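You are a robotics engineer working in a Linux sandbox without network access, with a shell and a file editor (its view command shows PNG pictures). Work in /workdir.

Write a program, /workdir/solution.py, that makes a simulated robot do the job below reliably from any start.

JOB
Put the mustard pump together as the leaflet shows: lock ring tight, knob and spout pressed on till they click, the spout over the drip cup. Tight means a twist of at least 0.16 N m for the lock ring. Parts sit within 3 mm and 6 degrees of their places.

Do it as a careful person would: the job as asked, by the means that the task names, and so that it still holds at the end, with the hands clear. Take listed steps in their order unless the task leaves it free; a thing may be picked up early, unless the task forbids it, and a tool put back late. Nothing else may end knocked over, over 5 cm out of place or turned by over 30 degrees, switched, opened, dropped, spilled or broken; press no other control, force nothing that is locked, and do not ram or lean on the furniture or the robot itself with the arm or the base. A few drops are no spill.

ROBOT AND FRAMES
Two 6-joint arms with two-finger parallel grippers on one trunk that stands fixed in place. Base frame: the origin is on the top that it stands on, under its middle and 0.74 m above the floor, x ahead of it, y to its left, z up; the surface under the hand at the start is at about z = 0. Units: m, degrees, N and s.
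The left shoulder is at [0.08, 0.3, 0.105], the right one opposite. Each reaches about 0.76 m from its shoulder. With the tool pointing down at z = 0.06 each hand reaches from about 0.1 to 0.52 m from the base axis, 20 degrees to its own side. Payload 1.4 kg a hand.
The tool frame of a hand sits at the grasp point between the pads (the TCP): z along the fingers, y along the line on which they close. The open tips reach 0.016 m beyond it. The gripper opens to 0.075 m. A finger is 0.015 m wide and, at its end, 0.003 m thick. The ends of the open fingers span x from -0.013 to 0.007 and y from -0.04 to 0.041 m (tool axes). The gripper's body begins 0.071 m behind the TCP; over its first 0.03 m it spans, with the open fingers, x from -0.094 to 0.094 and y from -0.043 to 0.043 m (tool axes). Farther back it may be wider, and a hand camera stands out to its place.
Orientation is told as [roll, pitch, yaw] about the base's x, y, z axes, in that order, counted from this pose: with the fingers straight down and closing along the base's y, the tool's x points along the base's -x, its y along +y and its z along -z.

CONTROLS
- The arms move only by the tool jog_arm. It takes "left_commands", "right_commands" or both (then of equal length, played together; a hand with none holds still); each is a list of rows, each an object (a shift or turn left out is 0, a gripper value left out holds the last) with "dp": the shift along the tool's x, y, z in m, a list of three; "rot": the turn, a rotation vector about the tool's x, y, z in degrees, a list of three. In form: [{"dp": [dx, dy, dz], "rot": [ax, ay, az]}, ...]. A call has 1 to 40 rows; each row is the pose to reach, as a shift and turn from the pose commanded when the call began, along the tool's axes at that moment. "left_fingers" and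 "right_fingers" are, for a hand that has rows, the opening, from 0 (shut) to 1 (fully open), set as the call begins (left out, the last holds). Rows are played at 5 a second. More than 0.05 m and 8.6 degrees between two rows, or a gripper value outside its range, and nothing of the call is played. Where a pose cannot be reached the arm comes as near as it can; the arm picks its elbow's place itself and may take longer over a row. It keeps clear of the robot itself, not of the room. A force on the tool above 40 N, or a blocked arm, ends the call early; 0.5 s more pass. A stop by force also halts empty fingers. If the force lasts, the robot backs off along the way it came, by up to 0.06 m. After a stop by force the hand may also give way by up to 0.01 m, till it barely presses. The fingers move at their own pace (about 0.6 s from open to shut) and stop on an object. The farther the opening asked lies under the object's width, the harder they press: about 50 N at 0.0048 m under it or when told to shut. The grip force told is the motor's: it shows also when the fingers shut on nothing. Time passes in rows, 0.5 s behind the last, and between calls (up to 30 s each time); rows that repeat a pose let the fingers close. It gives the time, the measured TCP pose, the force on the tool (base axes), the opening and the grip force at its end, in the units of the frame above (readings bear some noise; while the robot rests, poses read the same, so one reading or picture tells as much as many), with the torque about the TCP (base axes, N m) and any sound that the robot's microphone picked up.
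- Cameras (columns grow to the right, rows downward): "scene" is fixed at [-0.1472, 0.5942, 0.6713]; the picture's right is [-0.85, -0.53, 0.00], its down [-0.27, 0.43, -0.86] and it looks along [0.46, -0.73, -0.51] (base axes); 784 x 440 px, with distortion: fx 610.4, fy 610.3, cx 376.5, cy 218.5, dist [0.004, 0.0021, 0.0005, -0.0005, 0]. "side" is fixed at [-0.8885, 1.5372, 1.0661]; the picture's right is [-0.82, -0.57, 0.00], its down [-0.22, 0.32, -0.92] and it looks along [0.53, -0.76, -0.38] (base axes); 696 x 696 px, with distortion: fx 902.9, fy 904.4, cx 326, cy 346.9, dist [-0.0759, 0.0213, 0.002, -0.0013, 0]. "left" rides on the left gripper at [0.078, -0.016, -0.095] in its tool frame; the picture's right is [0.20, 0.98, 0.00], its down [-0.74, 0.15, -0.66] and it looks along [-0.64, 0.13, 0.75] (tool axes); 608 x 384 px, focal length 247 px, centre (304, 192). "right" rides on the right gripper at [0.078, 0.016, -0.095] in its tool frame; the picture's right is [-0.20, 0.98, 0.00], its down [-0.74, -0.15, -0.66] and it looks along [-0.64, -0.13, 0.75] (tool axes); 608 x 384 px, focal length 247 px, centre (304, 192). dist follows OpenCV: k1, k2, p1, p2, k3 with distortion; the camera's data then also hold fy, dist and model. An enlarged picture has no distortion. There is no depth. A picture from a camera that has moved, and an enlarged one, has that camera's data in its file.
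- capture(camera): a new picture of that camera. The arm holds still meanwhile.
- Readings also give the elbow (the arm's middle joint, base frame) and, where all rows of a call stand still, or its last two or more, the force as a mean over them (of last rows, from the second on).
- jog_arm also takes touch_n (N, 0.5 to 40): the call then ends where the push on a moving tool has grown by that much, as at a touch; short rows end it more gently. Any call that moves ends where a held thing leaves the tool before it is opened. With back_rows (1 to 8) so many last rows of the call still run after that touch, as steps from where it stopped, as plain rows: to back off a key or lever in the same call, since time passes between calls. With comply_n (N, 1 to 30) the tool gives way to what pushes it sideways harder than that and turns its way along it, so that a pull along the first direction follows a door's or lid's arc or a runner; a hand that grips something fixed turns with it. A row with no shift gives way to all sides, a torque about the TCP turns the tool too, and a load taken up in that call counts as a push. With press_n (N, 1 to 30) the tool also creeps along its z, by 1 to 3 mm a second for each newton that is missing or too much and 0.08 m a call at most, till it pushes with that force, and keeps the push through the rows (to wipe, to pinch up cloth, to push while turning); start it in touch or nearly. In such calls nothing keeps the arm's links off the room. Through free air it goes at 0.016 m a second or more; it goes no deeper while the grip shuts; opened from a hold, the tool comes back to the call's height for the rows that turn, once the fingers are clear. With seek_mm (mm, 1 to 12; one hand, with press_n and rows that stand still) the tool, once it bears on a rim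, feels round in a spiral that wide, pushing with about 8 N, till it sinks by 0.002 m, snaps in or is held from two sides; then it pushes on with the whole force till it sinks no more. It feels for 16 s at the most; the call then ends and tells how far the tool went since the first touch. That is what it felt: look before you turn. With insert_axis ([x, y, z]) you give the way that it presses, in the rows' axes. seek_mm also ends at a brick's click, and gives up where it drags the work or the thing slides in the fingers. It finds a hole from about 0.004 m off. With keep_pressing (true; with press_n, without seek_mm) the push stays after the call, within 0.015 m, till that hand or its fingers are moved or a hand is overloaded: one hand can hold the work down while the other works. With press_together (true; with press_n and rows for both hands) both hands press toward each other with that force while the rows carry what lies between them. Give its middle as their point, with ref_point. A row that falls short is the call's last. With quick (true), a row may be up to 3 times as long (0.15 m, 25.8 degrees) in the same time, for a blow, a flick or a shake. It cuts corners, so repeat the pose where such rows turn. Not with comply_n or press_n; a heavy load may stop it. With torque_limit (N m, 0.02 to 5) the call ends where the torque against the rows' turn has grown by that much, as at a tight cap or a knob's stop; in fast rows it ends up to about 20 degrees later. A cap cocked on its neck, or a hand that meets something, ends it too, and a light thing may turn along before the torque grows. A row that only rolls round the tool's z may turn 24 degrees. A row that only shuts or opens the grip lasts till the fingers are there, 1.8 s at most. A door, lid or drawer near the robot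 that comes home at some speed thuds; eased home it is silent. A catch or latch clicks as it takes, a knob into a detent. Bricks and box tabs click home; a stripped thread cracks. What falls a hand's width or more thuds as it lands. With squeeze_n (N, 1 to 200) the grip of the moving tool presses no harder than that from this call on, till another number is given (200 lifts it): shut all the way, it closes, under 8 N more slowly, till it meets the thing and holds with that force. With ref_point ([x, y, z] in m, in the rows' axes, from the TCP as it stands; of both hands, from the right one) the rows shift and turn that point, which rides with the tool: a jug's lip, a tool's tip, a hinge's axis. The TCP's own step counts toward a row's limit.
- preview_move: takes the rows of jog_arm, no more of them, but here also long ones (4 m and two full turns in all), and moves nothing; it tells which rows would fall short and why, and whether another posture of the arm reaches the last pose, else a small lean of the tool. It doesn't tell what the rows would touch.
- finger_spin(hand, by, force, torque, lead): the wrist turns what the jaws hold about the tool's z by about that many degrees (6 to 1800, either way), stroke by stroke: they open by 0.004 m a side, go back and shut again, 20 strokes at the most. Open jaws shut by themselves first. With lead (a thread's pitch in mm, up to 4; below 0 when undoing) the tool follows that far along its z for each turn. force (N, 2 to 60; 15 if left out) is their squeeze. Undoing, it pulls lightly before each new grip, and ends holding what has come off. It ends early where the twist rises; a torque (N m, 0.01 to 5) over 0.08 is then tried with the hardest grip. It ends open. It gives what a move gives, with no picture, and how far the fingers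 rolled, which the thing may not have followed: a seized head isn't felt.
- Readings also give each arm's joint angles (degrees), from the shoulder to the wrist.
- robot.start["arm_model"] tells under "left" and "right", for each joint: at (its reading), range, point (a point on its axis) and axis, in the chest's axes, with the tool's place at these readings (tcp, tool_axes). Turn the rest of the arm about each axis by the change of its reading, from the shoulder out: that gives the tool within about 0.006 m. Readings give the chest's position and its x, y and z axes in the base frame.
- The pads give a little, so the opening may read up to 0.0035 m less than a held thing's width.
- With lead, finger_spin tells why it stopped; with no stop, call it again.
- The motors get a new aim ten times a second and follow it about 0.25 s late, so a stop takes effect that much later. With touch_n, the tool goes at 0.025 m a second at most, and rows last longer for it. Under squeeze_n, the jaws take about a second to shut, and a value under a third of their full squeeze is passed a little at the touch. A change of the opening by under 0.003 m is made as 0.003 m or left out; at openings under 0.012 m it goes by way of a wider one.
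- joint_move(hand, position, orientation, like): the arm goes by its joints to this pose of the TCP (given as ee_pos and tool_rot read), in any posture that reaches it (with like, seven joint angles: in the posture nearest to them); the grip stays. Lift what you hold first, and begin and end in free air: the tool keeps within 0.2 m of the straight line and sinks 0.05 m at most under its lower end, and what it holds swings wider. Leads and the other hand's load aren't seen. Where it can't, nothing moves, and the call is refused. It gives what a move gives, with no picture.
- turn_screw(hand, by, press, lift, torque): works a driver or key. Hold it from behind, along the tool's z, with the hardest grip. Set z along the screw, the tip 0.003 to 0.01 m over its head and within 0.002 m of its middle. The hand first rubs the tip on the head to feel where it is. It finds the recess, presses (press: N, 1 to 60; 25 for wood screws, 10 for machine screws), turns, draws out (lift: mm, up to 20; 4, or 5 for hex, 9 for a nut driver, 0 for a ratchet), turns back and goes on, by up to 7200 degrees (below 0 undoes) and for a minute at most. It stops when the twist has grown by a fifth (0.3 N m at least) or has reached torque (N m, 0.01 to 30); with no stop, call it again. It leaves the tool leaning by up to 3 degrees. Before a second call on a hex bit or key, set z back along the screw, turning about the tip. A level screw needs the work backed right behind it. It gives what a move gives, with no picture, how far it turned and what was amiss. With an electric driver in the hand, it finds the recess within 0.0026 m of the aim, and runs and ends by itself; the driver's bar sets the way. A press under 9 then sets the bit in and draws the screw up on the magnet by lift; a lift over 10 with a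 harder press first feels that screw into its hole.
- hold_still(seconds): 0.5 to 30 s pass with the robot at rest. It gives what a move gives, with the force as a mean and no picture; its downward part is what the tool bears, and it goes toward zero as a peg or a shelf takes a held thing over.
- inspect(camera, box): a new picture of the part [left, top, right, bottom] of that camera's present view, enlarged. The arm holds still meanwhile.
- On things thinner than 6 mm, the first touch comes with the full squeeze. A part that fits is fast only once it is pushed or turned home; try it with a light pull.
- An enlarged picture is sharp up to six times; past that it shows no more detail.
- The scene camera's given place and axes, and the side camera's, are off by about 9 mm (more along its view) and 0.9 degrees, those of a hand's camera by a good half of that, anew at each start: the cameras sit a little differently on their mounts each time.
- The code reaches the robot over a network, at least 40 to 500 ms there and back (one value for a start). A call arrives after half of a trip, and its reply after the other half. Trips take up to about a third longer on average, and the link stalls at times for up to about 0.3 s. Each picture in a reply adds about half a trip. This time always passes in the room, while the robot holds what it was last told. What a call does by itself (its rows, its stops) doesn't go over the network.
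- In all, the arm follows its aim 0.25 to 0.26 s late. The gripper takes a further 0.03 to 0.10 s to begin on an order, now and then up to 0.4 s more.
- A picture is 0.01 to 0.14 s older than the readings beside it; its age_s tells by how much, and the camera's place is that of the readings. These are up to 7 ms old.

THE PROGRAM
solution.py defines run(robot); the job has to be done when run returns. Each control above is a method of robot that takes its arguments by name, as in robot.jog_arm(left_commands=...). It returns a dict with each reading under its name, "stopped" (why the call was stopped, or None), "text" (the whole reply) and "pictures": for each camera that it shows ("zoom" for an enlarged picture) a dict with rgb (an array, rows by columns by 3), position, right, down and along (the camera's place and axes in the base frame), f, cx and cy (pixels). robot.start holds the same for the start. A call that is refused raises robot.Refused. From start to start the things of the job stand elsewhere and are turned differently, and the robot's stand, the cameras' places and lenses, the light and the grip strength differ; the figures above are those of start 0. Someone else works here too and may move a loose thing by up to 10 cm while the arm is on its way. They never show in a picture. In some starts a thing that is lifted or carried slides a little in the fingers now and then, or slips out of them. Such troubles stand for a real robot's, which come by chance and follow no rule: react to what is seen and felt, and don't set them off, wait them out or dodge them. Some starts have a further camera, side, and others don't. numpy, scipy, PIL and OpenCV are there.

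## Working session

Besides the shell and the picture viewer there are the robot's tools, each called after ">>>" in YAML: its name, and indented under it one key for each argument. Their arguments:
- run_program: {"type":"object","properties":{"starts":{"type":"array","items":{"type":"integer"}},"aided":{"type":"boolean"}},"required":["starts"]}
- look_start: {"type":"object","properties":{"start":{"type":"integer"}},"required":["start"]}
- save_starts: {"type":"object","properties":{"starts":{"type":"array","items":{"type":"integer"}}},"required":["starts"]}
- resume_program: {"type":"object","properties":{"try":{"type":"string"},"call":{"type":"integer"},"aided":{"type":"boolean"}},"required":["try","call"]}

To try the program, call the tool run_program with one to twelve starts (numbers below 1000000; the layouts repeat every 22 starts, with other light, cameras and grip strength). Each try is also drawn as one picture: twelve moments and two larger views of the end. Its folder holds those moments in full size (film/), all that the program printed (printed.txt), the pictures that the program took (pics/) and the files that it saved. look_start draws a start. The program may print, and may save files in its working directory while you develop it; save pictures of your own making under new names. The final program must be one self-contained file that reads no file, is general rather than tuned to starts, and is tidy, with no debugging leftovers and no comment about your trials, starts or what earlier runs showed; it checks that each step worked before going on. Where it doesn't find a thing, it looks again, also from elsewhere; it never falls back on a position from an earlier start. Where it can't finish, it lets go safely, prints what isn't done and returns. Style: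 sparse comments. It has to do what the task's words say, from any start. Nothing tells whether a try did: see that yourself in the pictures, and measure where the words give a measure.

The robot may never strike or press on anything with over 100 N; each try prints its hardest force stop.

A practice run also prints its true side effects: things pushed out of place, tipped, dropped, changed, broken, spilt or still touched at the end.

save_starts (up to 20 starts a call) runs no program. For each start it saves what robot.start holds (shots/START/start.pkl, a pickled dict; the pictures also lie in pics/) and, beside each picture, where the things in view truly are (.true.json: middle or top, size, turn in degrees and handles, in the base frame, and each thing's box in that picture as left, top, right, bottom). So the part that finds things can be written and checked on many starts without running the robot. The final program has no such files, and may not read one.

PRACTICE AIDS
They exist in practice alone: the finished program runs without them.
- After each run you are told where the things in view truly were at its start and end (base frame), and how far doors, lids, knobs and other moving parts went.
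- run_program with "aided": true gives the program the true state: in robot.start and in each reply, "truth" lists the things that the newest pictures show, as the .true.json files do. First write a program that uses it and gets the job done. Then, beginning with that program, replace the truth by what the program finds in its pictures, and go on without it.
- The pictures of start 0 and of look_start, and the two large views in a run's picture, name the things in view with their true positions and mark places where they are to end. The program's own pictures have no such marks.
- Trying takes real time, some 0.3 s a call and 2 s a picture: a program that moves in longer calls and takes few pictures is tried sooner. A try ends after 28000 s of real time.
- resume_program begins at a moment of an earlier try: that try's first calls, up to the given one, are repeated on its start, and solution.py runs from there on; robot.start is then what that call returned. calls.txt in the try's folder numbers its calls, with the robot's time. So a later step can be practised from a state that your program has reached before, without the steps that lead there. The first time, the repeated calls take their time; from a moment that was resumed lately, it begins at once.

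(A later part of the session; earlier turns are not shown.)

>>> run_program:
  starts: [221,224,225,226,228,229,231,234,236,237,239,240]
  aided: false

```text
start 221: the program ran to its end; ended at 1288 s after 543 calls; force stops 0; side effects: none; picture: runs/057_start221/film.png
truly, at the start (base frame, m): drip cup middle [0.436, -0.462, 0.028], turned 138.0 degrees; pump lid middle [0.344, 0.044, 0.029], turned 159.0 degrees; pump barrel middle [0.147, -0.104, 0.018], turned -83.0 degrees; valve ball middle [0.29, -0.32, 0.03], turned 90.0 degrees; pump spring middle [0.39, -0.08, 0.057], turned -90.0 degrees; pump plunger middle [0.487, -0.221, 0.052], turned -120.0 degrees; lock ring middle [0.308, -0.537, 0.012], turned -2.0 degrees; pump knob middle [0.349, -0.461, 0.028], turned 81.0 degrees; pump spout middle [0.348, -0.4, 0.021], turned -76.0 degrees; red napkin middle [0.481, 0.276, 0.018], its own corners [[0.499, 0.269, 0.008], [0.533, 0.195, 0.01], [0.459, 0.161, 0.001], [0.379, 0.378, 0.001]], 33% lying open; blue peg tin middle [0.27, 0.34, 0.015], turned -90.0 degrees; clothes peg middle [0.26, 0.245, 0.006], turned -90.0 degrees; mustard well middle [0.34, -0.206, 0.077], turned -90.0 degrees; blue drying board middle [0.375, -0.205, 0.019], turned -90.0 degrees; green fry carton middle [0.37, 0.54, 0.012], turned -90.0 degrees; yellow t-shirt middle [0.341, -0.682, 0.032], its own corners (two of the hem, then the upper outer ends) [[0.345, -0.761, 0.001], [0.337, -0.689, 0.001], [0.439, -0.633, 0.001], [0.264, -0.737, 0.001]], the middle of its top edge [0.363, -0.598, 0.005], 21% lying open
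truly, at the end (base frame, m): drip cup middle [0.271, -0.206, 0.04], turned 155.0 degrees; pump lid middle [0.376, -0.205, 0.151], turned -89.0 degrees; pump barrel middle [0.394, -0.206, 0.112], turned 60.0 degrees; valve ball middle [0.394, -0.205, 0.061], turned 49.0 degrees; pump spring middle [0.395, -0.205, 0.104], turned -83.0 degrees; pump plunger middle [0.394, -0.206, 0.189], turned -143.0 degrees; lock ring middle [0.394, -0.205, 0.169], turned 58.0 degrees; pump knob middle [0.394, -0.205, 0.233], turned 171.0 degrees; pump spout middle [0.303, -0.205, 0.19], turned -90.0 degrees; green fry carton middle [0.37, 0.54, 0.012], turned -90.0 degrees; yellow t-shirt middle [0.341, -0.682, 0.032], its own corners (two of the hem, then the upper outer ends) [[0.345, -0.761, 0.001], [0.337, -0.689, 0.001], [0.439, -0.633, 0.001], [0.264, -0.737, 0.001]], the middle of its top edge [0.363, -0.598, 0.005], 21% lying open; pizza box lid flap middle [0.285, 0.625, 0.002], turned to 0.0 degrees (shut 90.0, open 0.0); pizza box left lid wing middle [0.393, 0.735, 0.002], turned to 0.0 degrees (shut 90.0, open 0.0); red fry carton middle [0.21, 0.54, 0.012], turned -90.0 degrees; pizza box lid middle [0.285, 0.738, 0.002], turned to 0.0 degrees (shut 90.0, open 0.0); pizza box right lid wing middle [0.177, 0.735, 0.002], turned to 0.0 degrees (shut 90.0, open 0.0)
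truly, parts that move: pizza box lid flap turns from 90 (shut) to 0 (open) degrees: 0 at the start, 0 to 0 on the way, 0 at the end; pizza box left lid wing turns from 90 (shut) to 0 (open) degrees: 0 at the start, 0 to 0 on the way, 0 at the end; pizza box lid turns from 90 (shut) to 0 (open) degrees: 0 at the start, 0 to 0 on the way, 0 at the end; pizza box right lid wing turns from 90 (shut) to 0 (open) degrees: 0 at the start, 0 to 0 on the way, 0 at the end
Trying the drip cup again: the drip cup is not where it was
The pump is put together.

start 224: the program ran to its end; ended at 1371 s after 664 calls; force stops 0; side effects: none; picture: runs/057_start224/film.png
truly, at the start (base frame, m): drip cup middle [0.307, -0.457, 0.028], turned 60.0 degrees; pump lid middle [0.311, 0.02, 0.029], turned 90.0 degrees; pump barrel middle [0.178, -0.083, 0.076], turned 45.0 degrees; valve ball middle [0.24, -0.32, 0.03], turned 90.0 degrees; pump spring middle [0.34, -0.08, 0.057], turned -90.0 degrees; pump plunger middle [0.462, -0.361, 0.052], turned 38.0 degrees; lock ring middle [0.232, -0.462, 0.024], turned 103.0 degrees; pump knob middle [0.381, -0.589, 0.016], turned -144.0 degrees; pump spout middle [0.316, -0.314, 0.021], turned -76.0 degrees; red napkin middle [0.431, 0.276, 0.018], its own corners [[0.449, 0.269, 0.008], [0.483, 0.195, 0.01], [0.409, 0.161, 0.001], [0.329, 0.378, 0.001]], 33% lying open; yellow t-shirt middle [0.291, -0.682, 0.032], its own corners (two of the hem, then the upper outer ends) [[0.295, -0.761, 0.001], [0.287, -0.689, 0.001], [0.389, -0.633, 0.001], [0.214, -0.737, 0.001]], the middle of its top edge [0.313, -0.598, 0.005], 21% lying open; blue peg tin middle [0.22, 0.34, 0.015], turned -90.0 degrees; clothes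 peg middle [0.21, 0.245, 0.006], turned -90.0 degrees; green fry carton middle [0.32, 0.54, 0.012], turned -90.0 degrees; red fry carton middle [0.16, 0.54, 0.012], turned -90.0 degrees; mustard well middle [0.29, -0.205, 0.077], turned -90.0 degrees
truly, at the end (base frame, m): drip cup middle [0.22, -0.204, 0.04], turned -73.0 degrees; pump lid middle [0.325, -0.205, 0.151], turned -90.0 degrees; pump barrel middle [0.343, -0.205, 0.112], turned -25.0 degrees; valve ball middle [0.343, -0.205, 0.061], turned 149.0 degrees; pump spring middle [0.344, -0.204, 0.104], turned -79.0 degrees; pump plunger middle [0.344, -0.205, 0.189], turned 73.0 degrees; lock ring middle [0.343, -0.205, 0.169], turned 149.0 degrees; pump knob middle [0.343, -0.205, 0.233], turned -47.0 degrees; pump spout middle [0.252, -0.206, 0.19], turned -89.0 degrees; yellow t-shirt middle [0.291, -0.682, 0.032], its own corners (two of the hem, then the upper outer ends) [[0.295, -0.761, 0.001], [0.287, -0.689, 0.001], [0.389, -0.632, 0.001], [0.214, -0.737, 0.001]], the middle of its top edge [0.313, -0.598, 0.005], 21% lying open; red fry carton middle [0.16, 0.54, 0.012], turned -90.0 degrees; blue peg tin middle [0.22, 0.34, 0.015], turned -90.0 degrees; red napkin middle [0.431, 0.276, 0.018], its own corners [[0.449, 0.269, 0.008], [0.483, 0.195, 0.01], [0.409, 0.161, 0.001], [0.329, 0.378, 0.001]], 33% lying open; mustard well middle [0.29, -0.205, 0.077], turned -90.0 degrees; pump leaflet middle [0.61, -0.236, 0.133], turned -89.0 degrees
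truly, parts that move: pizza box left lid wing turns from 90 (shut) to 0 (open) degrees: 0 at the start, 0 to 0 on the way, 0 at the end; pizza box lid flap turns from 90 (shut) to 0 (open) degrees: 0 at the start, 0 to 0 on the way, 0 at the end; pizza box lid turns from 90 (shut) to 0 (open) degrees: 0 at the start, 0 to 0 on the way, 0 at the end; pizza box left back ear turns from 90 (shut) to 0 (open) degrees: 0 at the start, 0 to 0 on the way, 0 at the end
Trying the spout again: the spout does not go in
The pump is put together.

start 225: the program ran to its end; ended at 1289 s after 539 calls; force stops 0; side effects: none; picture: runs/057_start225/film.png
truly, at the start (base frame, m): drip cup middle [0.327, -0.351, 0.028], turned 124.0 degrees; pump lid middle [0.396, 0.05, 0.029], turned -80.0 degrees; pump barrel middle [0.248, -0.008, 0.076], turned -7.0 degrees; valve ball middle [0.24, -0.32, 0.03], turned 90.0 degrees; pump spring middle [0.34, -0.08, 0.057], turned -90.0 degrees; pump plunger middle [0.46, -0.495, 0.052], turned 12.0 degrees; lock ring middle [0.226, -0.461, 0.024], turned 42.0 degrees; pump knob middle [0.331, -0.49, 0.028], turned 76.0 degrees; pump spout middle [0.475, -0.346, 0.019], turned 0.0 degrees; red napkin middle [0.431, 0.276, 0.018], its own corners [[0.449, 0.269, 0.008], [0.483, 0.195, 0.01], [0.409, 0.161, 0.001], [0.329, 0.378, 0.001]], 33% lying open; blue peg tin middle [0.22, 0.34, 0.015], turned -90.0 degrees; clothes peg middle [0.21, 0.245, 0.006], turned -90.0 degrees; yellow t-shirt middle [0.291, -0.682, 0.032], its own corners (two of the hem, then the upper outer ends) [[0.295, -0.761, 0.001], [0.287, -0.689, 0.001], [0.389, -0.633, 0.001], [0.214, -0.737, 0.001]], the middle of its top edge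 [0.313, -0.598, 0.005], 21% lying open; green fry carton middle [0.32, 0.54, 0.012], turned -90.0 degrees; red fry carton middle [0.16, 0.54, 0.012], turned -90.0 degrees; mustard well middle [0.29, -0.205, 0.077], turned -90.0 degrees
truly, at the end (base frame, m): drip cup middle [0.22, -0.206, 0.04], turned -65.0 degrees; pump lid middle [0.325, -0.205, 0.151], turned -91.0 degrees; pump barrel middle [0.343, -0.205, 0.112], turned -45.0 degrees; valve ball middle [0.342, -0.205, 0.061], turned 74.0 degrees; pump spring middle [0.343, -0.205, 0.104], turned -83.0 degrees; pump plunger middle [0.343, -0.205, 0.189], turned 60.0 degrees; lock ring middle [0.343, -0.205, 0.169], turned 97.0 degrees; pump knob middle [0.343, -0.205, 0.233], turned 134.0 degrees; pump spout middle [0.253, -0.205, 0.19], turned -90.0 degrees; yellow t-shirt middle [0.291, -0.682, 0.032], its own corners (two of the hem, then the upper outer ends) [[0.295, -0.761, 0.001], [0.287, -0.689, 0.001], [0.389, -0.633, 0.001], [0.214, -0.737, 0.001]], the middle of its top edge [0.313, -0.598, 0.005], 21% lying open; red fry carton middle [0.16, 0.54, 0.012], turned -90.0 degrees; blue peg tin middle [0.22, 0.34, 0.015], turned -90.0 degrees; red napkin middle [0.431, 0.276, 0.018], its own corners [[0.449, 0.269, 0.008], [0.483, 0.195, 0.01], [0.409, 0.161, 0.001], [0.329, 0.378, 0.001]], 33% lying open; mustard well middle [0.29, -0.205, 0.077], turned -90.0 degrees; blue drying board middle [0.325, -0.205, 0.019], turned -90.0 degrees; pump leaflet middle [0.61, -0.205, 0.133], turned -90.0 degrees
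truly, parts that move: pizza box left lid wing turns from 90 (shut) to 0 (open) degrees: 0 at the start, 0 to 0 on the way, 0 at the end; pizza box lid flap turns from 90 (shut) to 0 (open) degrees: 0 at the start, 0 to 0 on the way, 0 at the end; pizza box lid turns from 90 (shut) to 0 (open) degrees: 0 at the start, 0 to 0 on the way, 0 at the end; pizza box left back ear turns from 90 (shut) to 0 (open) degrees: 0 at the start, 0 to 0 on the way, 0 at the end
Trying the drip cup again: the drip cup is not where it was
The pump is put together.

start 226: the program ran to its end; ended at 1035 s after 529 calls; force stops 0; side effects: none; picture: runs/057_start226/film.png
truly, at the start (base frame, m): drip cup middle [0.461, -0.355, 0.028], turned -54.0 degrees; pump lid middle [0.483, 0.078, 0.029], turned 177.0 degrees; pump barrel middle [0.192, -0.028, 0.064], turned -69.0 degrees; valve ball middle [0.29, -0.27, 0.03], turned 90.0 degrees; pump spring middle [0.39, -0.03, 0.057], turned -90.0 degrees; pump plunger middle [0.561, -0.026, 0.034], turned -49.0 degrees; lock ring middle [0.268, -0.441, 0.024], turned -177.0 degrees; pump knob middle [0.523, -0.278, 0.028], turned 2.0 degrees; pump spout middle [0.491, -0.442, 0.019], turned -56.0 degrees; red napkin middle [0.481, 0.326, 0.018], its own corners [[0.499, 0.319, 0.008], [0.533, 0.245, 0.01], [0.459, 0.211, 0.001], [0.379, 0.428, 0.001]], 33% lying open; mustard well middle [0.34, -0.155, 0.077], turned -90.0 degrees; clothes peg middle [0.26, 0.295, 0.006], turned -90.0 degrees; blue drying board middle [0.375, -0.155, 0.019], turned -90.0 degrees; blue peg tin middle [0.27, 0.39, 0.015], turned -90.0 degrees; pump leaflet middle [0.661, -0.159, 0.133], turned -89.0 degrees; green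 fry carton middle [0.37, 0.59, 0.012], turned -90.0 degrees
truly, at the end (base frame, m): drip cup middle [0.271, -0.155, 0.04], turned -25.0 degrees; pump lid middle [0.375, -0.155, 0.151], turned -91.0 degrees; pump barrel middle [0.392, -0.155, 0.112], turned -120.0 degrees; valve ball middle [0.392, -0.155, 0.061], turned 137.0 degrees; pump spring middle [0.392, -0.156, 0.104], turned -81.0 degrees; pump plunger middle [0.393, -0.156, 0.189], turned -30.0 degrees; lock ring middle [0.393, -0.155, 0.169], turned -148.0 degrees; pump knob middle [0.393, -0.156, 0.233], turned 17.0 degrees; pump spout middle [0.302, -0.154, 0.19], turned -90.0 degrees; green fry carton middle [0.37, 0.59, 0.012], turned -90.0 degrees; yellow t-shirt middle [0.341, -0.632, 0.032], its own corners (two of the hem, then the upper outer ends) [[0.345, -0.711, 0.001], [0.337, -0.639, 0.001], [0.439, -0.583, 0.001], [0.264, -0.687, 0.001]], the middle of its top edge [0.363, -0.548, 0.005], 21% lying open; blue peg tin middle [0.27, 0.39, 0.015], turned -90.0 degrees; red napkin middle [0.481, 0.326, 0.018], its own corners [[0.499, 0.319, 0.008], [0.533, 0.245, 0.01], [0.459, 0.211, 0.001], [0.379, 0.428, 0.001]], 33% lying open; clothes peg middle [0.26, 0.295, 0.006], turned -90.0 degrees
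truly, parts that move: pizza box left back ear turns from 90 (shut) to 0 (open) degrees: 0 at the start, 0 to 0 on the way, 0 at the end; pizza box lid flap turns from 90 (shut) to 0 (open) degrees: 0 at the start, 0 to 0 on the way, 0 at the end; pizza box left lid wing turns from 90 (shut) to 0 (open) degrees: 0 at the start, 0 to 0 on the way, 0 at the end; pizza box lid turns from 90 (shut) to 0 (open) degrees: 0 at the start, 0 to 0 on the way, 0 at the end
Trying the spout again: the right arm was stopped: stopped in row 8 (right hand): the held thing left the tool; the commanded pose is now the measured one
The pump is put together.

start 228: the program ran to its end; ended at 1201 s after 483 calls; force stops 0; side effects: none; picture: runs/057_start228/film.png
truly, at the start (base frame, m): drip cup middle [0.5, -0.253, 0.028], turned 50.0 degrees; pump lid middle [0.474, 0.06, 0.029], turned 174.0 degrees; pump barrel middle [0.244, -0.065, 0.076], turned -144.0 degrees; valve ball middle [0.29, -0.32, 0.03], turned 90.0 degrees; pump spring middle [0.39, -0.08, 0.057], turned -90.0 degrees; pump plunger middle [0.506, -0.386, 0.052], turned 144.0 degrees; lock ring middle [0.24, -0.385, 0.024], turned 164.0 degrees; pump knob middle [0.467, -0.467, 0.028], turned -142.0 degrees; pump spout middle [0.361, -0.442, 0.021], turned -105.0 degrees; red napkin middle [0.481, 0.276, 0.018], its own corners [[0.499, 0.269, 0.008], [0.533, 0.195, 0.01], [0.459, 0.161, 0.001], [0.379, 0.378, 0.001]], 33% lying open; blue peg tin middle [0.27, 0.34, 0.015], turned -90.0 degrees; clothes peg middle [0.26, 0.245, 0.006], turned -90.0 degrees; mustard well middle [0.34, -0.207, 0.077], turned -89.0 degrees; blue drying board middle [0.375, -0.205, 0.019],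 turned -90.0 degrees; green fry carton middle [0.37, 0.54, 0.012], turned -90.0 degrees; yellow t-shirt middle [0.341, -0.682, 0.032], its own corners (two of the hem, then the upper outer ends) [[0.345, -0.761, 0.001], [0.337, -0.689, 0.001], [0.439, -0.633, 0.001], [0.264, -0.737, 0.001]], the middle of its top edge [0.363, -0.598, 0.005], 21% lying open
truly, at the end (base frame, m): drip cup middle [0.271, -0.207, 0.04], turned -70.0 degrees; pump lid middle [0.376, -0.207, 0.151], turned -89.0 degrees; pump barrel middle [0.393, -0.206, 0.112], turned -174.0 degrees; pump spring middle [0.392, -0.205, 0.104], turned -80.0 degrees; pump plunger middle [0.394, -0.206, 0.189], turned 179.0 degrees; lock ring middle [0.394, -0.206, 0.169], turned -148.0 degrees; pump knob middle [0.394, -0.206, 0.232], turned -102.0 degrees; pump spout middle [0.303, -0.207, 0.19], turned -91.0 degrees; green fry carton middle [0.37, 0.54, 0.012], turned -90.0 degrees; yellow t-shirt middle [0.341, -0.682, 0.032], its own corners (two of the hem, then the upper outer ends) [[0.345, -0.761, 0.001], [0.337, -0.689, 0.001], [0.439, -0.633, 0.001], [0.264, -0.737, 0.001]], the middle of its top edge [0.363, -0.598, 0.005], 21% lying open; pizza box lid flap middle [0.285, 0.625, 0.002], turned to 0.0 degrees (shut 90.0, open 0.0); pizza box left lid wing middle [0.393, 0.735, 0.002], turned to 0.0 degrees (shut 90.0, open 0.0); red fry carton middle [0.21, 0.54, 0.012], turned -90.0 degrees; pizza box lid middle [0.285, 0.738, 0.002], turned to 0.0 degrees (shut 90.0, open 0.0); blue peg tin middle [0.27, 0.34, 0.015], turned -90.0 degrees; pizza box right lid wing middle [0.177, 0.735, 0.002], turned to 0.0 degrees (shut 90.0, open 0.0)
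truly, parts that move: pizza box lid flap turns from 90 (shut) to 0 (open) degrees: 0 at the start, 0 to 0 on the way, 0 at the end; pizza box left lid wing turns from 90 (shut) to 0 (open) degrees: 0 at the start, 0 to 0 on the way, 0 at the end; pizza box lid turns from 90 (shut) to 0 (open) degrees: 0 at the start, 0 to 0 on the way, 0 at the end; pizza box right lid wing turns from 90 (shut) to 0 (open) degrees: 0 at the start, 0 to 0 on the way, 0 at the end
The pump is put together.

start 229: the program ran to its end; ended at 1067 s after 531 calls; force stops 0; side effects: none; picture: runs/057_start229/film.png
truly, at the start (base frame, m): drip cup middle [0.472, -0.321, 0.028], turned 80.0 degrees; pump lid middle [0.343, 0.032, 0.029], turned 89.0 degrees; pump barrel middle [0.288, -0.095, 0.076], turned -46.0 degrees; valve ball middle [0.24, -0.32, 0.03], turned 90.0 degrees; pump spring middle [0.34, -0.08, 0.057], turned -90.0 degrees; pump plunger middle [0.449, -0.259, 0.052], turned -85.0 degrees; lock ring middle [0.25, -0.53, 0.018], turned 111.0 degrees; pump knob middle [0.279, -0.438, 0.028], turned -59.0 degrees; pump spout middle [0.434, -0.511, 0.016], turned -81.0 degrees; red napkin middle [0.431, 0.276, 0.018], its own corners [[0.449, 0.269, 0.008], [0.483, 0.195, 0.01], [0.409, 0.161, 0.001], [0.329, 0.378, 0.001]], 33% lying open; mustard well middle [0.29, -0.205, 0.077], turned -90.0 degrees; blue drying board middle [0.325, -0.205, 0.019], turned -90.0 degrees; blue peg tin middle [0.22, 0.34, 0.015], turned -90.0 degrees; clothes peg middle [0.21, 0.245, 0.006], turned -90.0 degrees; pump leaflet middle [0.615, -0.197, 0.133], turned -90.0 degrees; green fry carton middle [0.32, 0.54, 0.012], turned -90.0 degrees
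truly, at the end (base frame, m): drip cup middle [0.22, -0.206, 0.04], turned -32.0 degrees; pump lid middle [0.325, -0.206, 0.151], turned -90.0 degrees; pump barrel middle [0.343, -0.205, 0.112], turned -62.0 degrees; pump spring middle [0.344, -0.205, 0.104], turned -82.0 degrees; pump plunger middle [0.343, -0.205, 0.189], turned -136.0 degrees; lock ring middle [0.343, -0.206, 0.169], turned 175.0 degrees; pump knob middle [0.343, -0.205, 0.232], turned 9.0 degrees; pump spout middle [0.252, -0.205, 0.19], turned -91.0 degrees; yellow t-shirt middle [0.291, -0.682, 0.032], its own corners (two of the hem, then the upper outer ends) [[0.295, -0.761, 0.001], [0.287, -0.689, 0.001], [0.389, -0.633, 0.001], [0.214, -0.737, 0.001]], the middle of its top edge [0.313, -0.598, 0.005], 21% lying open; green fry carton middle [0.32, 0.54, 0.012], turned -90.0 degrees; pizza box left lid wing middle [0.343, 0.735, 0.002], turned to 0.0 degrees (shut 90.0, open 0.0); pizza box lid flap middle [0.235, 0.625, 0.002], turned to 0.0 degrees (shut 90.0, open 0.0); pizza box lid middle [0.235, 0.738, 0.002], turned to 0.0 degrees (shut 90.0, open 0.0); red fry carton middle [0.16, 0.54, 0.012], turned -90.0 degrees; pizza box left back ear middle [0.353, 0.857, 0.002], turned to 0.0 degrees (shut 90.0, open 0.0); box leaflet middle [0.569, 0.89, 0.133], turned -90.0 degrees
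truly, parts that move: pizza box left lid wing turns from 90 (shut) to 0 (open) degrees: 0 at the start, 0 to 0 on the way, 0 at the end; pizza box lid flap turns from 90 (shut) to 0 (open) degrees: 0 at the start, 0 to 0 on the way, 0 at the end; pizza box lid turns from 90 (shut) to 0 (open) degrees: 0 at the start, 0 to 0 on the way, 0 at the end; pizza box left back ear turns from 90 (shut) to 0 (open) degrees: 0 at the start, 0 to 0 on the way, 0 at the end
The pump is put together.

start 231: the program ran to its end; ended at 1042 s after 486 calls; force stops 0; side effects: none; picture: runs/057_start231/film.png
truly, at the start (base frame, m): drip cup middle [0.369, -0.346, 0.028], turned -22.0 degrees; pump lid middle [0.458, 0.055, 0.029], turned -99.0 degrees; pump barrel middle [0.297, -0.036, 0.076], turned -107.0 degrees; valve ball middle [0.29, -0.32, 0.03], turned 90.0 degrees; pump spring middle [0.39, -0.08, 0.057], turned -90.0 degrees; pump plunger middle [0.503, -0.055, 0.052], turned -145.0 degrees; lock ring middle [0.217, -0.352, 0.021], turned -81.0 degrees; pump knob middle [0.503, -0.364, 0.028], turned -71.0 degrees; pump spout middle [0.528, -0.179, 0.016], turned 11.0 degrees; red napkin middle [0.481, 0.276, 0.018], its own corners [[0.499, 0.269, 0.008], [0.533, 0.195, 0.01], [0.459, 0.161, 0.001], [0.379, 0.378, 0.001]], 33% lying open; blue peg tin middle [0.27, 0.34, 0.015], turned -90.0 degrees; clothes peg middle [0.26, 0.245, 0.006], turned -90.0 degrees; mustard well middle [0.34, -0.206, 0.077], turned -90.0 degrees; blue drying board middle [0.375, -0.205, 0.019], turned -90.0 degrees; green fry carton middle [0.37, 0.54, 0.012], turned -90.0 degrees; yellow t-shirt middle [0.341, -0.682, 0.032], its own corners (two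 of the hem, then the upper outer ends) [[0.345, -0.761, 0.001], [0.337, -0.689, 0.001], [0.439, -0.633, 0.001], [0.264, -0.737, 0.001]], the middle of its top edge [0.363, -0.598, 0.005], 21% lying open
truly, at the end (base frame, m): drip cup middle [0.271, -0.206, 0.04], turned -12.0 degrees; pump lid middle [0.376, -0.205, 0.151], turned -90.0 degrees; pump barrel middle [0.394, -0.205, 0.112], turned -130.0 degrees; valve ball middle [0.393, -0.205, 0.061], turned 145.0 degrees; pump spring middle [0.394, -0.204, 0.104], turned -82.0 degrees; pump plunger middle [0.394, -0.204, 0.189], turned -146.0 degrees; lock ring middle [0.394, -0.205, 0.169], turned 163.0 degrees; pump knob middle [0.394, -0.204, 0.233], turned -40.0 degrees; pump spout middle [0.304, -0.204, 0.19], turned -92.0 degrees; yellow t-shirt middle [0.341, -0.682, 0.032], its own corners (two of the hem, then the upper outer ends) [[0.345, -0.761, 0.001], [0.337, -0.689, 0.001], [0.439, -0.633, 0.001], [0.264, -0.737, 0.001]], the middle of its top edge [0.363, -0.598, 0.005], 21% lying open; blue peg tin middle [0.27, 0.34, 0.015], turned -90.0 degrees; red napkin middle [0.481, 0.276, 0.018], its own corners [[0.499, 0.269, 0.008], [0.533, 0.195, 0.01], [0.459, 0.161, 0.001], [0.379, 0.378, 0.001]], 33% lying open; mustard well middle [0.34, -0.206, 0.077], turned -90.0 degrees; clothes peg middle [0.26, 0.245, 0.006], turned -90.0 degrees; blue drying board middle [0.375, -0.205, 0.019], turned -90.0 degrees
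truly, parts that move: pizza box lid flap turns from 90 (shut) to 0 (open) degrees: 0 at the start, 0 to 0 on the way, 0 at the end; pizza box left lid wing turns from 90 (shut) to 0 (open) degrees: 0 at the start, 0 to 0 on the way, 0 at the end; pizza box lid turns from 90 (shut) to 0 (open) degrees: 0 at the start, 0 to 0 on the way, 0 at the end
The pump is put together.

start 234: the program ran to its end; ended at 1000 s after 360 calls; force stops 0; side effects: none; picture: runs/057_start234/film.png
truly, at the start (base frame, m): drip cup middle [0.497, -0.378, 0.028], turned -5.0 degrees; pump lid middle [0.452, 0.085, 0.029], turned 9.0 degrees; pump barrel middle [0.147, -0.034, 0.018], turned -52.0 degrees; valve ball middle [0.29, -0.27, 0.03], turned 90.0 degrees; pump spring middle [0.39, -0.03, 0.057], turned -90.0 degrees; pump plunger middle [0.429, -0.05, 0.052], turned 38.0 degrees; lock ring middle [0.298, -0.477, 0.018], turned -34.0 degrees; pump knob middle [0.408, -0.394, 0.028], turned -115.0 degrees; pump spout middle [0.388, -0.325, 0.051], turned -90.0 degrees; red napkin middle [0.481, 0.326, 0.018], its own corners [[0.499, 0.319, 0.008], [0.533, 0.245, 0.01], [0.459, 0.211, 0.001], [0.379, 0.428, 0.001]], 33% lying open; mustard well middle [0.34, -0.155, 0.077], turned -90.0 degrees; clothes peg middle [0.26, 0.295, 0.006], turned -90.0 degrees; blue drying board middle [0.375, -0.155, 0.019], turned -90.0 degrees; blue peg tin middle [0.27, 0.39, 0.015], turned -90.0 degrees; pump leaflet middle [0.648, -0.157, 0.133], turned -90.0 degrees; green fry carton middle [0.37, 0.59, 0.012], turned -90.0 degrees
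truly, at the end (base frame, m): drip cup middle [0.27, -0.154, 0.04], turned -92.0 degrees; pump lid middle [0.411, -0.263, 0.058], turned -87.0 degrees; pump barrel middle [0.428, -0.271, 0.067], turned -85.0 degrees; valve ball middle [0.29, -0.27, 0.03], turned 90.0 degrees; pump spring middle [0.39, -0.03, 0.057], turned -90.0 degrees; pump plunger middle [0.429, -0.05, 0.052], turned 38.0 degrees; lock ring middle [0.298, -0.478, 0.018], turned -34.0 degrees; pump knob middle [0.408, -0.394, 0.028], turned -115.0 degrees; pump spout middle [0.39, -0.315, 0.051], turned -109.0 degrees; yellow t-shirt middle [0.341, -0.632, 0.032], its own corners (two of the hem, then the upper outer ends) [[0.345, -0.711, 0.001], [0.337, -0.639, 0.001], [0.439, -0.583, 0.001], [0.264, -0.687, 0.001]], the middle of its top edge [0.363, -0.548, 0.005], 21% lying open; blue peg tin middle [0.27, 0.39, 0.015], turned -90.0 degrees; red napkin middle [0.481, 0.326, 0.018], its own corners [[0.499, 0.319, 0.008], [0.533, 0.245, 0.01], [0.459, 0.211, 0.001], [0.379, 0.428, 0.001]], 33% lying open; clothes peg middle [0.26, 0.295, 0.006], turned -90.0 degrees
truly, parts that move: pizza box left lid wing turns from 90 (shut) to 0 (open) degrees: 0 at the start, 0 to 0 on the way, 0 at the end; pizza box lid turns from 90 (shut) to 0 (open) degrees: 0 at the start, 0 to 0 on the way, 0 at the end; pizza box lid flap turns from 90 (shut) to 0 (open) degrees: 0 at the start, 0 to 0 on the way, 0 at the end; pizza box right lid wing turns from 90 (shut) to 0 (open) degrees: 0 at the start, 0 to 0 on the way, 0 at the end
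Trying the barrel again: the left arm was stopped: out of reach
Trying the barrel again: the well is not where it was
Trying the barrel again: the well is not where it was
Trying the barrel again: the barrel is not where it was
Gave up: not found: barrel
Not fitted: barrel, ball, spring, plunger, lock ring, knob, spout

start 236: the program ran to its end; ended at 949 s after 470 calls; force stops 0; side effects: none; picture: runs/057_start236/film.png
truly, at the start (base frame, m): drip cup middle [0.436, -0.447, 0.028], turned -142.0 degrees; pump lid middle [0.437, 0.055, 0.029], turned -90.0 degrees; pump barrel middle [0.26, 0.051, 0.076], turned 116.0 degrees; valve ball middle [0.29, -0.27, 0.03], turned 90.0 degrees; pump spring middle [0.39, -0.03, 0.057], turned -90.0 degrees; pump plunger middle [0.483, -0.193, 0.052], turned 67.0 degrees; lock ring middle [0.214, -0.344, 0.02], turned 101.0 degrees; pump knob middle [0.449, -0.325, 0.028], turned 104.0 degrees; pump spout middle [0.357, -0.337, 0.021], turned -28.0 degrees; red napkin middle [0.481, 0.326, 0.018], its own corners [[0.499, 0.319, 0.008], [0.533, 0.245, 0.01], [0.459, 0.211, 0.001], [0.379, 0.428, 0.001]], 33% lying open; mustard well middle [0.34, -0.155, 0.077], turned -90.0 degrees; clothes peg middle [0.26, 0.295, 0.006], turned -90.0 degrees; blue drying board middle [0.375, -0.155, 0.019], turned -90.0 degrees; blue peg tin middle [0.27, 0.39, 0.015], turned -90.0 degrees; pump leaflet middle [0.656, -0.151, 0.133], turned -90.0 degrees; green fry carton middle [0.37, 0.59, 0.012], turned -90.0 degrees
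truly, at the end (base frame, m): drip cup middle [0.271, -0.155, 0.04], turned -73.0 degrees; pump lid middle [0.375, -0.155, 0.151], turned -91.0 degrees; pump barrel middle [0.394, -0.154, 0.112], turned 85.0 degrees; valve ball middle [0.394, -0.154, 0.061], turned 76.0 degrees; pump spring middle [0.394, -0.155, 0.104], turned -78.0 degrees; pump plunger middle [0.394, -0.154, 0.189], turned 55.0 degrees; lock ring middle [0.393, -0.155, 0.169], turned -7.0 degrees; pump knob middle [0.394, -0.154, 0.233], turned 130.0 degrees; pump spout middle [0.303, -0.155, 0.19], turned -89.0 degrees; yellow t-shirt middle [0.341, -0.632, 0.032], its own corners (two of the hem, then the upper outer ends) [[0.345, -0.711, 0.001], [0.337, -0.639, 0.001], [0.439, -0.583, 0.001], [0.264, -0.687, 0.001]], the middle of its top edge [0.363, -0.548, 0.005], 21% lying open; blue peg tin middle [0.27, 0.39, 0.015], turned -90.0 degrees; red napkin middle [0.481, 0.326, 0.018], its own corners [[0.499, 0.319, 0.008], [0.533, 0.245, 0.01], [0.459, 0.211, 0.001], [0.379, 0.428, 0.001]], 33% lying open; clothes peg middle [0.26, 0.295, 0.006], turned -90.0 degrees
truly, parts that move: pizza box lid flap turns from 90 (shut) to 0 (open) degrees: 0 at the start, 0 to 0 on the way, 0 at the end; pizza box left lid wing turns from 90 (shut) to 0 (open) degrees: 0 at the start, 0 to 0 on the way, 0 at the end; pizza box lid turns from 90 (shut) to 0 (open) degrees: 0 at the start, 0 to 0 on the way, 0 at the end
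The pump is put together.

start 237: the program ran to its end; ended at 1076 s after 549 calls; force stops 0; side effects: none; picture: runs/057_start237/film.png
truly, at the start (base frame, m): drip cup middle [0.511, -0.218, 0.028], turned -55.0 degrees; pump lid middle [0.48, 0.145, 0.026], turned 91.0 degrees; pump barrel middle [0.161, 0.091, 0.018], turned 69.0 degrees; valve ball middle [0.29, -0.27, 0.03], turned 90.0 degrees; pump spring middle [0.39, -0.03, 0.057], turned -90.0 degrees; pump plunger middle [0.565, -0.101, 0.035], turned -128.0 degrees; lock ring middle [0.323, -0.484, 0.012], turned 34.0 degrees; pump knob middle [0.483, -0.36, 0.028], turned -63.0 degrees; pump spout middle [0.41, -0.277, 0.021], turned 26.0 degrees; red napkin middle [0.481, 0.326, 0.018], its own corners [[0.499, 0.319, 0.008], [0.533, 0.245, 0.01], [0.459, 0.211, 0.001], [0.379, 0.428, 0.001]], 33% lying open; mustard well middle [0.34, -0.155, 0.077], turned -90.0 degrees; clothes peg middle [0.26, 0.295, 0.006], turned -90.0 degrees; blue drying board middle [0.375, -0.155, 0.019], turned -90.0 degrees; blue peg tin middle [0.27, 0.39, 0.015], turned -90.0 degrees; pump leaflet middle [0.664, -0.188, 0.133], turned -89.0 degrees; green fry carton middle [0.37, 0.59, 0.012], turned -90.0 degrees
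truly, at the end (base frame, m): drip cup middle [0.27, -0.155, 0.04], turned -175.0 degrees; pump lid middle [0.375, -0.155, 0.151], turned -91.0 degrees; pump barrel middle [0.392, -0.156, 0.112], turned -2.0 degrees; valve ball middle [0.392, -0.156, 0.061], turned -30.0 degrees; pump spring middle [0.392, -0.155, 0.104], turned -84.0 degrees; pump plunger middle [0.392, -0.156, 0.189], turned -118.0 degrees; lock ring middle [0.393, -0.155, 0.169], turned 89.0 degrees; pump knob middle [0.392, -0.156, 0.232], turned -34.0 degrees; pump spout middle [0.303, -0.154, 0.19], turned -91.0 degrees; yellow t-shirt middle [0.341, -0.632, 0.032], its own corners (two of the hem, then the upper outer ends) [[0.345, -0.711, 0.001], [0.337, -0.639, 0.001], [0.439, -0.583, 0.001], [0.264, -0.687, 0.001]], the middle of its top edge [0.363, -0.548, 0.005], 21% lying open; blue peg tin middle [0.27, 0.39, 0.015], turned -90.0 degrees; red napkin middle [0.481, 0.326, 0.018], its own corners [[0.499, 0.319, 0.008], [0.533, 0.245, 0.01], [0.459, 0.211, 0.001], [0.379, 0.428, 0.001]], 33% lying open; clothes peg middle [0.26, 0.295, 0.006], turned -90.0 degrees
truly, parts that move: pizza box lid flap turns from 90 (shut) to 0 (open) degrees: 0 at the start, 0 to 0 on the way, 0 at the end; pizza box left lid wing turns from 90 (shut) to 0 (open) degrees: 0 at the start, 0 to 0 on the way, 0 at the end; pizza box lid turns from 90 (shut) to 0 (open) degrees: 0 at the start, 0 to 0 on the way, 0 at the end; pizza box left back ear turns from 90 (shut) to 0 (open) degrees: 0 at the start, 0 to 0 on the way, 0 at the end
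Trying the barrel again: the right arm was stopped: out of reach
The pump is put together.

start 239: the program ran to its end; ended at 1124 s after 523 calls; force stops 0; side effects: none; picture: runs/057_start239/film.png
truly, at the start (base frame, m): drip cup middle [0.509, -0.401, 0.028], turned -115.0 degrees; pump lid middle [0.38, 0.026, 0.029], turned 59.0 degrees; pump barrel middle [0.235, -0.078, 0.076], turned 140.0 degrees; valve ball middle [0.29, -0.32, 0.03], turned 90.0 degrees; pump spring middle [0.39, -0.08, 0.057], turned -90.0 degrees; pump plunger middle [0.524, -0.17, 0.052], turned -106.0 degrees; lock ring middle [0.216, -0.334, 0.021], turned 101.0 degrees; pump knob middle [0.326, -0.495, 0.028], turned -46.0 degrees; pump spout middle [0.487, -0.12, 0.021], turned -142.0 degrees; red napkin middle [0.481, 0.276, 0.018], its own corners [[0.499, 0.269, 0.008], [0.533, 0.195, 0.01], [0.459, 0.161, 0.001], [0.379, 0.378, 0.001]], 33% lying open; blue peg tin middle [0.27, 0.34, 0.015], turned -90.0 degrees; clothes peg middle [0.26, 0.245, 0.006], turned -90.0 degrees; mustard well middle [0.341, -0.206, 0.077], turned -89.0 degrees; blue drying board middle [0.375, -0.205, 0.019], turned -90.0 degrees; green fry carton middle [0.37, 0.54, 0.012], turned -90.0 degrees; yellow t-shirt middle [0.341, -0.682, 0.032], its own corners (two of the hem, then the upper outer ends) [[0.345, -0.761, 0.001], [0.337, -0.689, 0.001], [0.439, -0.633, 0.001], [0.264, -0.737, 0.001]], the middle of its top edge [0.363, -0.598, 0.005], 21% lying open
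truly, at the end (base frame, m): drip cup middle [0.272, -0.207, 0.04], turned -101.0 degrees; pump lid middle [0.376, -0.206, 0.151], turned -90.0 degrees; pump barrel middle [0.395, -0.206, 0.112], turned 96.0 degrees; valve ball middle [0.394, -0.206, 0.061], turned -142.0 degrees; pump spring middle [0.394, -0.206, 0.104], turned -92.0 degrees; pump plunger middle [0.395, -0.206, 0.189], turned -81.0 degrees; lock ring middle [0.394, -0.206, 0.169], turned -15.0 degrees; pump knob middle [0.395, -0.206, 0.232], turned 3.0 degrees; pump spout middle [0.304, -0.206, 0.19], turned -90.0 degrees; yellow t-shirt middle [0.341, -0.682, 0.032], its own corners (two of the hem, then the upper outer ends) [[0.345, -0.761, 0.001], [0.337, -0.689, 0.001], [0.439, -0.633, 0.001], [0.264, -0.737, 0.001]], the middle of its top edge [0.363, -0.598, 0.005], 21% lying open; red fry carton middle [0.21, 0.54, 0.012], turned -90.0 degrees; blue peg tin middle [0.27, 0.34, 0.015], turned -90.0 degrees; red napkin middle [0.481, 0.276, 0.018], its own corners [[0.499, 0.269, 0.008], [0.533, 0.195, 0.01], [0.459, 0.161, 0.001], [0.379, 0.378, 0.001]], 33% lying open; mustard well middle [0.341, -0.206, 0.077], turned -89.0 degrees; clothes peg middle [0.26, 0.245, 0.006], turned -90.0 degrees; blue drying board middle [0.375, -0.205, 0.019], turned -90.0 degrees
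truly, parts that move: pizza box lid flap turns from 90 (shut) to 0 (open) degrees: 0 at the start, 0 to 0 on the way, 0 at the end; pizza box left lid wing turns from 90 (shut) to 0 (open) degrees: 0 at the start, 0 to 0 on the way, 0 at the end; pizza box lid turns from 90 (shut) to 0 (open) degrees: 0 at the start, 0 to 0 on the way, 0 at the end; pizza box left back ear turns from 90 (shut) to 0 (open) degrees: 0 at the start, 0 to 0 on the way, 0 at the end
The pump is put together.

start 240: the program ran to its end; ended at 1132 s after 562 calls; force stops 0; side effects: none; picture: runs/057_start240/film.png
truly, at the start (base frame, m): drip cup middle [0.504, -0.308, 0.028], turned 34.0 degrees; pump lid middle [0.464, 0.144, 0.029], turned 156.0 degrees; pump barrel middle [0.31, 0.076, 0.076], turned -174.0 degrees; valve ball middle [0.29, -0.22, 0.03], turned 90.0 degrees; pump spring middle [0.39, 0.02, 0.057], turned -90.0 degrees; pump plunger middle [0.49, -0.11, 0.052], turned -103.0 degrees; lock ring middle [0.263, -0.383, 0.024], turned 109.0 degrees; pump knob middle [0.389, -0.42, 0.018], turned -25.0 degrees; pump spout middle [0.407, -0.27, 0.021], turned -54.0 degrees; red napkin middle [0.481, 0.376, 0.018], its own corners [[0.499, 0.369, 0.008], [0.533, 0.295, 0.01], [0.459, 0.261, 0.001], [0.379, 0.478, 0.001]], 33% lying open; clothes peg middle [0.26, 0.345, 0.006], turned -90.0 degrees; mustard well middle [0.34, -0.105, 0.077], turned -90.0 degrees; blue peg tin middle [0.27, 0.44, 0.015], turned -90.0 degrees; blue drying board middle [0.375, -0.105, 0.019], turned -90.0 degrees; yellow t-shirt middle [0.341, -0.582, 0.032], its own corners (two of the hem, then the upper outer ends) [[0.345, -0.661, 0.001], [0.337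, -0.589, 0.001], [0.439, -0.533, 0.001], [0.264, -0.637, 0.001]], the middle of its top edge [0.363, -0.498, 0.005], 21% lying open; pump leaflet middle [0.66, -0.105, 0.133], turned -90.0 degrees
truly, at the end (base frame, m): drip cup middle [0.27, -0.106, 0.04], turned -65.0 degrees; pump lid middle [0.376, -0.104, 0.151], turned -90.0 degrees; pump barrel middle [0.394, -0.104, 0.112], turned 148.0 degrees; valve ball middle [0.394, -0.104, 0.061], turned 34.0 degrees; pump spring middle [0.394, -0.105, 0.104], turned -75.0 degrees; pump plunger middle [0.394, -0.104, 0.189], turned 178.0 degrees; lock ring middle [0.394, -0.104, 0.169], turned 164.0 degrees; pump knob middle [0.394, -0.104, 0.233], turned 122.0 degrees; pump spout middle [0.303, -0.104, 0.19], turned -90.0 degrees; yellow t-shirt middle [0.341, -0.582, 0.032], its own corners (two of the hem, then the upper outer ends) [[0.345, -0.661, 0.001], [0.337, -0.589, 0.001], [0.439, -0.533, 0.001], [0.264, -0.637, 0.001]], the middle of its top edge [0.363, -0.498, 0.005], 21% lying open; blue peg tin middle [0.27, 0.44, 0.015], turned -90.0 degrees; red napkin middle [0.481, 0.376, 0.018], its own corners [[0.499, 0.369, 0.008], [0.533, 0.295, 0.01], [0.459, 0.261, 0.001], [0.379, 0.478, 0.001]], 33% lying open; clothes peg middle [0.26, 0.345, 0.006], turned -90.0 degrees
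truly, parts that move: pizza box left back ear turns from 90 (shut) to 0 (open) degrees: 0 at the start, 0 to 0 on the way, 0 at the end; pizza box lid flap turns from 90 (shut) to 0 (open) degrees: 0 at the start, 0 to 0 on the way, 0 at the end
Trying the ball again: the grip missed the ball
The pump is put together.
```

View /workdir/runs/057_start234/film.png

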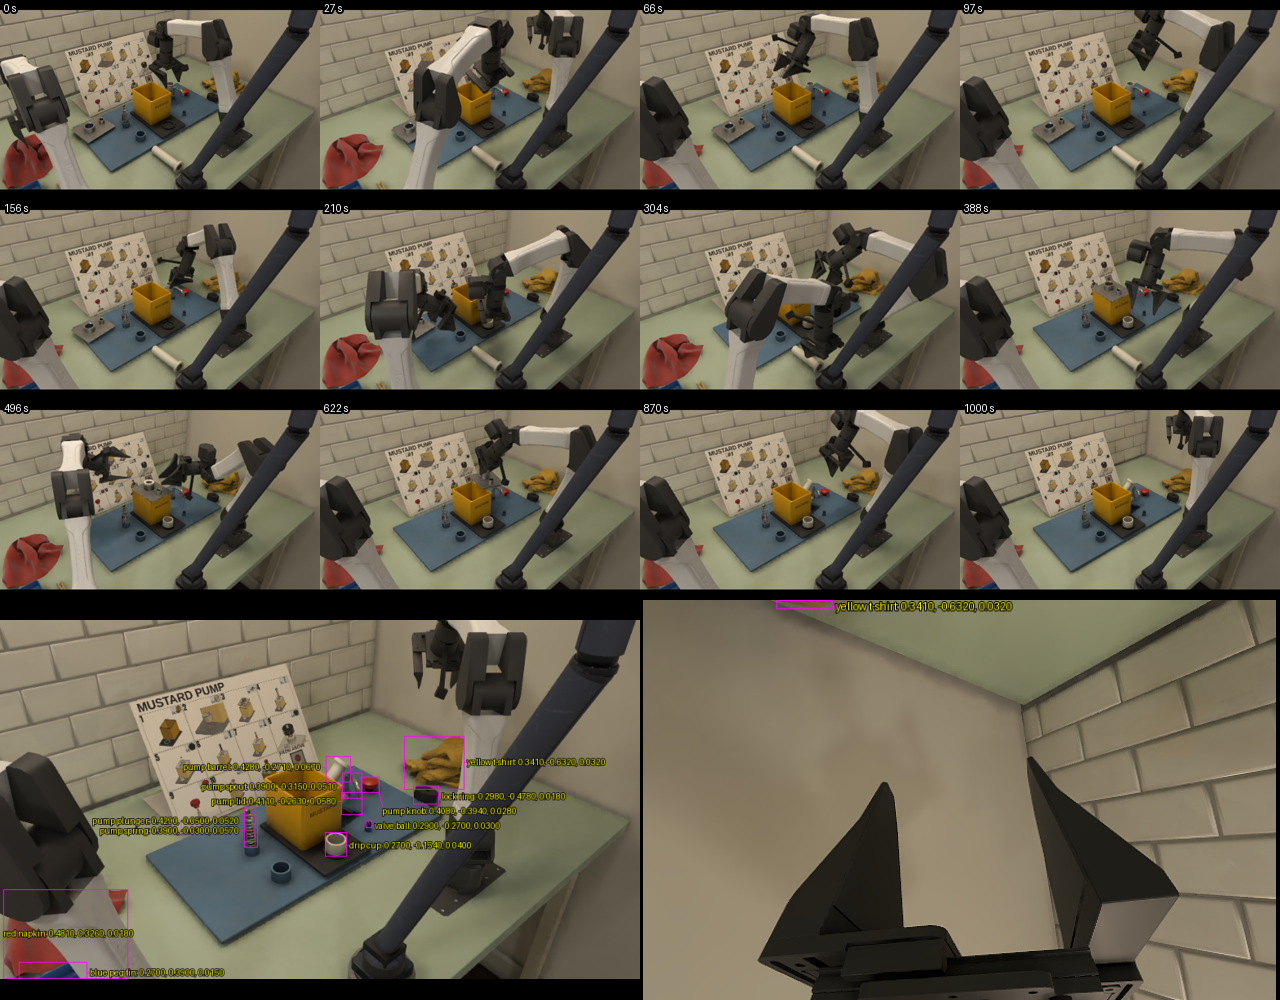

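```bash
cd /workdir; awk '{printf "%s:%s:%s ", $1,$2,substr($4,1,4)} END{print ""}' runs/057_start234/calls.txt | fold -w 200 | sed -n 7,22p; ls runs/057_start234/film; ls runs/057_start234/pics | grep png | awk -F_ '$1>100' | tr '\n' ' '
```

```text
g_ 90:259.8:jog_ 91:264.9:jog_ 92:265.1:insp 93:265.5:insp 94:265.9:insp 95:268.8:jog_ 96:270.4:jog_ 97:271.9:jog_ 98:272.2:insp 99:272.6:insp 100:276.0:jog_ 101:278.0:jog_ 102:279.0:jog_ 103:280.8:jo
g_ 104:283.8:jog_ 105:284.1:insp 106:284.5:insp 107:284.9:insp 108:304.2:jog_ 109:304.4:capt 110:304.9:insp 111:305.3:insp 112:305.8:insp 113:307.4:jog_ 114:308.3:join 115:309.5:jog_ 116:310.7:jog_ 11
7:311.0:insp 118:318.9:jog_ 119:325.8:jog_ 120:326.1:capt 121:329.8:jog_ 122:330.1:capt 123:338.9:jog_ 124:339.2:capt 125:347.9:jog_ 126:354.1:jog_ 127:359.9:jog_ 128:360.2:capt 129:367.2:jog_ 130:367
.5:capt 131:371.2:jog_ 132:371.5:capt 133:378.1:jog_ 134:378.4:insp 135:388.0:jog_ 136:388.2:capt 137:388.8:insp 138:393.1:jog_ 139:393.3:capt 140:394.0:insp 141:397.7:jog_ 142:398.0:capt 143:398.5:in
sp 144:417.0:jog_ 145:423.0:jog_ 146:423.2:capt 147:423.7:insp 148:424.1:insp 149:424.6:insp 150:426.8:jog_ 151:427.0:insp 152:429.6:jog_ 153:431.2:jog_ 154:431.4:insp 155:433.6:jog_ 156:437.4:jog_ 15
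7:437.7:insp 158:446.3:jog_ 159:452.9:jog_ 160:453.2:insp 161:453.6:insp 162:454.0:insp 163:456.7:jog_ 164:458.3:jog_ 165:459.9:jog_ 166:460.2:insp 167:460.7:insp 168:462.7:jog_ 169:464.3:jog_ 170:464
.6:insp 171:465.0:insp 172:468.2:jog_ 173:471.2:jog_ 174:474.0:jog_ 175:476.9:jog_ 176:479.9:jog_ 177:482.9:jog_ 178:485.7:jog_ 179:488.5:jog_ 180:490.1:jog_ 181:491.0:jog_ 182:492.8:jog_ 183:496.0:jo
g_ 184:496.3:insp 185:496.7:insp 186:497.1:insp 187:505.1:jog_ 188:505.4:capt 189:505.9:insp 190:506.3:insp 191:506.8:insp 192:509.3:jog_ 193:509.6:insp 194:512.3:jog_ 195:513.9:jog_ 196:514.2:insp 19
7:516.3:jog_ 198:524.5:jog_ 199:524.8:insp 200:529.5:jog_ 201:530.0:insp 202:530.4:insp 203:530.8:insp 204:532.4:jog_ 205:533.5:jog_ 206:535.5:jog_ 207:540.1:jog_ 208:540.4:capt 209:544.3:jog_ 210:544
.6:capt 211:548.6:jog_ 212:548.9:capt 213:554.8:jog_ 214:555.1:insp 215:559.6:jog_ 216:566.6:jog_ 217:566.9:insp 218:567.3:insp 219:567.7:insp 220:569.2:jog_ 221:570.4:jog_ 222:572.4:jog_ 223:577.6:jo
g_ 224:577.9:capt 225:583.1:jog_ 226:588.1:jog_ 227:588.4:capt 228:595.5:jog_ 229:595.7:capt 230:603.5:jog_ 231:603.7:insp 232:617.1:jog_ 233:617.4:capt 234:617.9:insp 235:618.4:insp 236:618.9:insp 23
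7:621.5:jog_ 238:623.1:jog_ 239:626.1:jog_ 240:627.0:jog_ 241:629.0:jog_ 242:632.0:jog_ 243:636.1:jog_ 244:636.4:capt 245:636.9:insp 246:637.4:insp 247:638.8:jog_ 248:640.0:jog_ 249:640.3:insp 250:646
.4:jog_ 251:651.8:jog_ 252:652.0:capt 253:656.9:jog_ 254:657.2:capt 255:661.3:jog_ 256:661.5:capt 257:667.2:jog_ 258:667.5:insp 259:675.5:jog_ 260:675.8:capt 261:676.3:insp 262:681.2:jog_ 263:681.5:ca
pt 264:682.0:insp 265:686.9:jog_ 266:687.2:capt 267:687.8:insp 268:698.7:jog_ 269:699.0:capt 270:704.3:jog_ 271:709.1:jog_ 272:709.4:capt 273:717.1:jog_ 274:717.4:capt 275:725.0:jog_ 276:732.1:jog_ 27
7:738.4:jog_ 278:738.7:capt 279:742.4:jog_ 280:742.7:capt 281:746.8:jog_ 282:747.0:capt 283:754.7:jog_ 284:755.0:insp 285:766.1:jog_ 286:766.3:capt 287:766.9:insp 288:771.7:jog_ 289:771.9:capt 290:772
.5:insp 291:775.8:jog_ 292:776.0:capt 293:776.6:insp 294:784.8:jog_ 295:785.1:capt 296:785.6:insp 297:790.8:jog_ 298:791.0:capt 299:791.6:insp 300:796.0:jog_ 301:796.2:capt 302:796.7:insp 303:802.5:jo
00_0s.png
01_27s.png
02_66s.png
03_97s.png
04_156s.png
05_210s.png
06_304s.png
07_388s.png
08_496s.png
09_622s.png
10_870s.png
11_1000s.png
101_zoom.png 104_zoom.png 108_zoom.png 111_zoom.png 117_zoom.png 118_zoom.png 119_zoom.png 124_zoom.png 125_zoom.png 132_zoom.png 133_zoom.png 134_zoom.png 137_left.png 138_zoom.png 139_zoom.png 140_zoom.png 145_zoom.png 149_left.png 151_left.png 153_left.png 158_right.png 161_right.png 163_right.png 165_zoom.png 168_right.png 169_zoom.png 171_right.png 172_zoom.png 174_right.png 175_zoom.png 179_right.png 180_zoom.png 181_zoom.png 182_zoom.png 184_zoom.png 187_zoom.png 190_zoom.png 194_zoom.png 195_zoom.png 196_zoom.png 200_zoom.png 201_zoom.png 204_zoom.png 205_zoom.png 220_zoom.png 221_zoom.png 222_zoom.png 224_right.png 225_zoom.png 226_zoom.png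 227_zoom.png 229_zoom.png 232_zoom.png 236_zoom.png 238_zoom.png 239_zoom.png 240_zoom.png 245_left.png 247_left.png 249_left.png 252_zoom.png 255_zoom.png 256_zoom.png 257_zoom.png 262_left.png 266_left.png 268_left.png 270_zoom.png 272_right.png 273_zoom.png 274_zoom.png 275_zoom.png 284_right.png 285_zoom.png 286_zoom.png 289_zoom.png 292_right.png 295_right.png 297_right.png 299_zoom.png 301_right.png 302_zoom.png 304_right.png 305_zoom.png 307_right.png 308_zoom.png 311_left.png 314_left.png 316_left.png 321_right.png 323_right.png 325_right.png 327_zoom.png 329_right.png 330_zoom.png 332_right.png 333_zoom.png 335_right.png 336_zoom.png 339_left.png 340_zoom.png 342_left.png 343_zoom.png 345_left.png 346_zoom.png 348_left.png 350_left.png 352_left.png 356_right.png 358_right.png 361_right.png 363_zoom.png 366_right.png 367_zoom.png 369_right.png 370_zoom.png 372_right.png 373_zoom.png 375_left.png 376_zoom.png 378_left.png 379_zoom.png 381_left.png 382_zoom.png 384_right.png 385_zoom.png 387_right.png 388_zoom.png 391_right.png 392_zoom.png 394_right.png 395_zoom.png 397_right.png 398_zoom.png 400_right.png 401_zoom.png 
```

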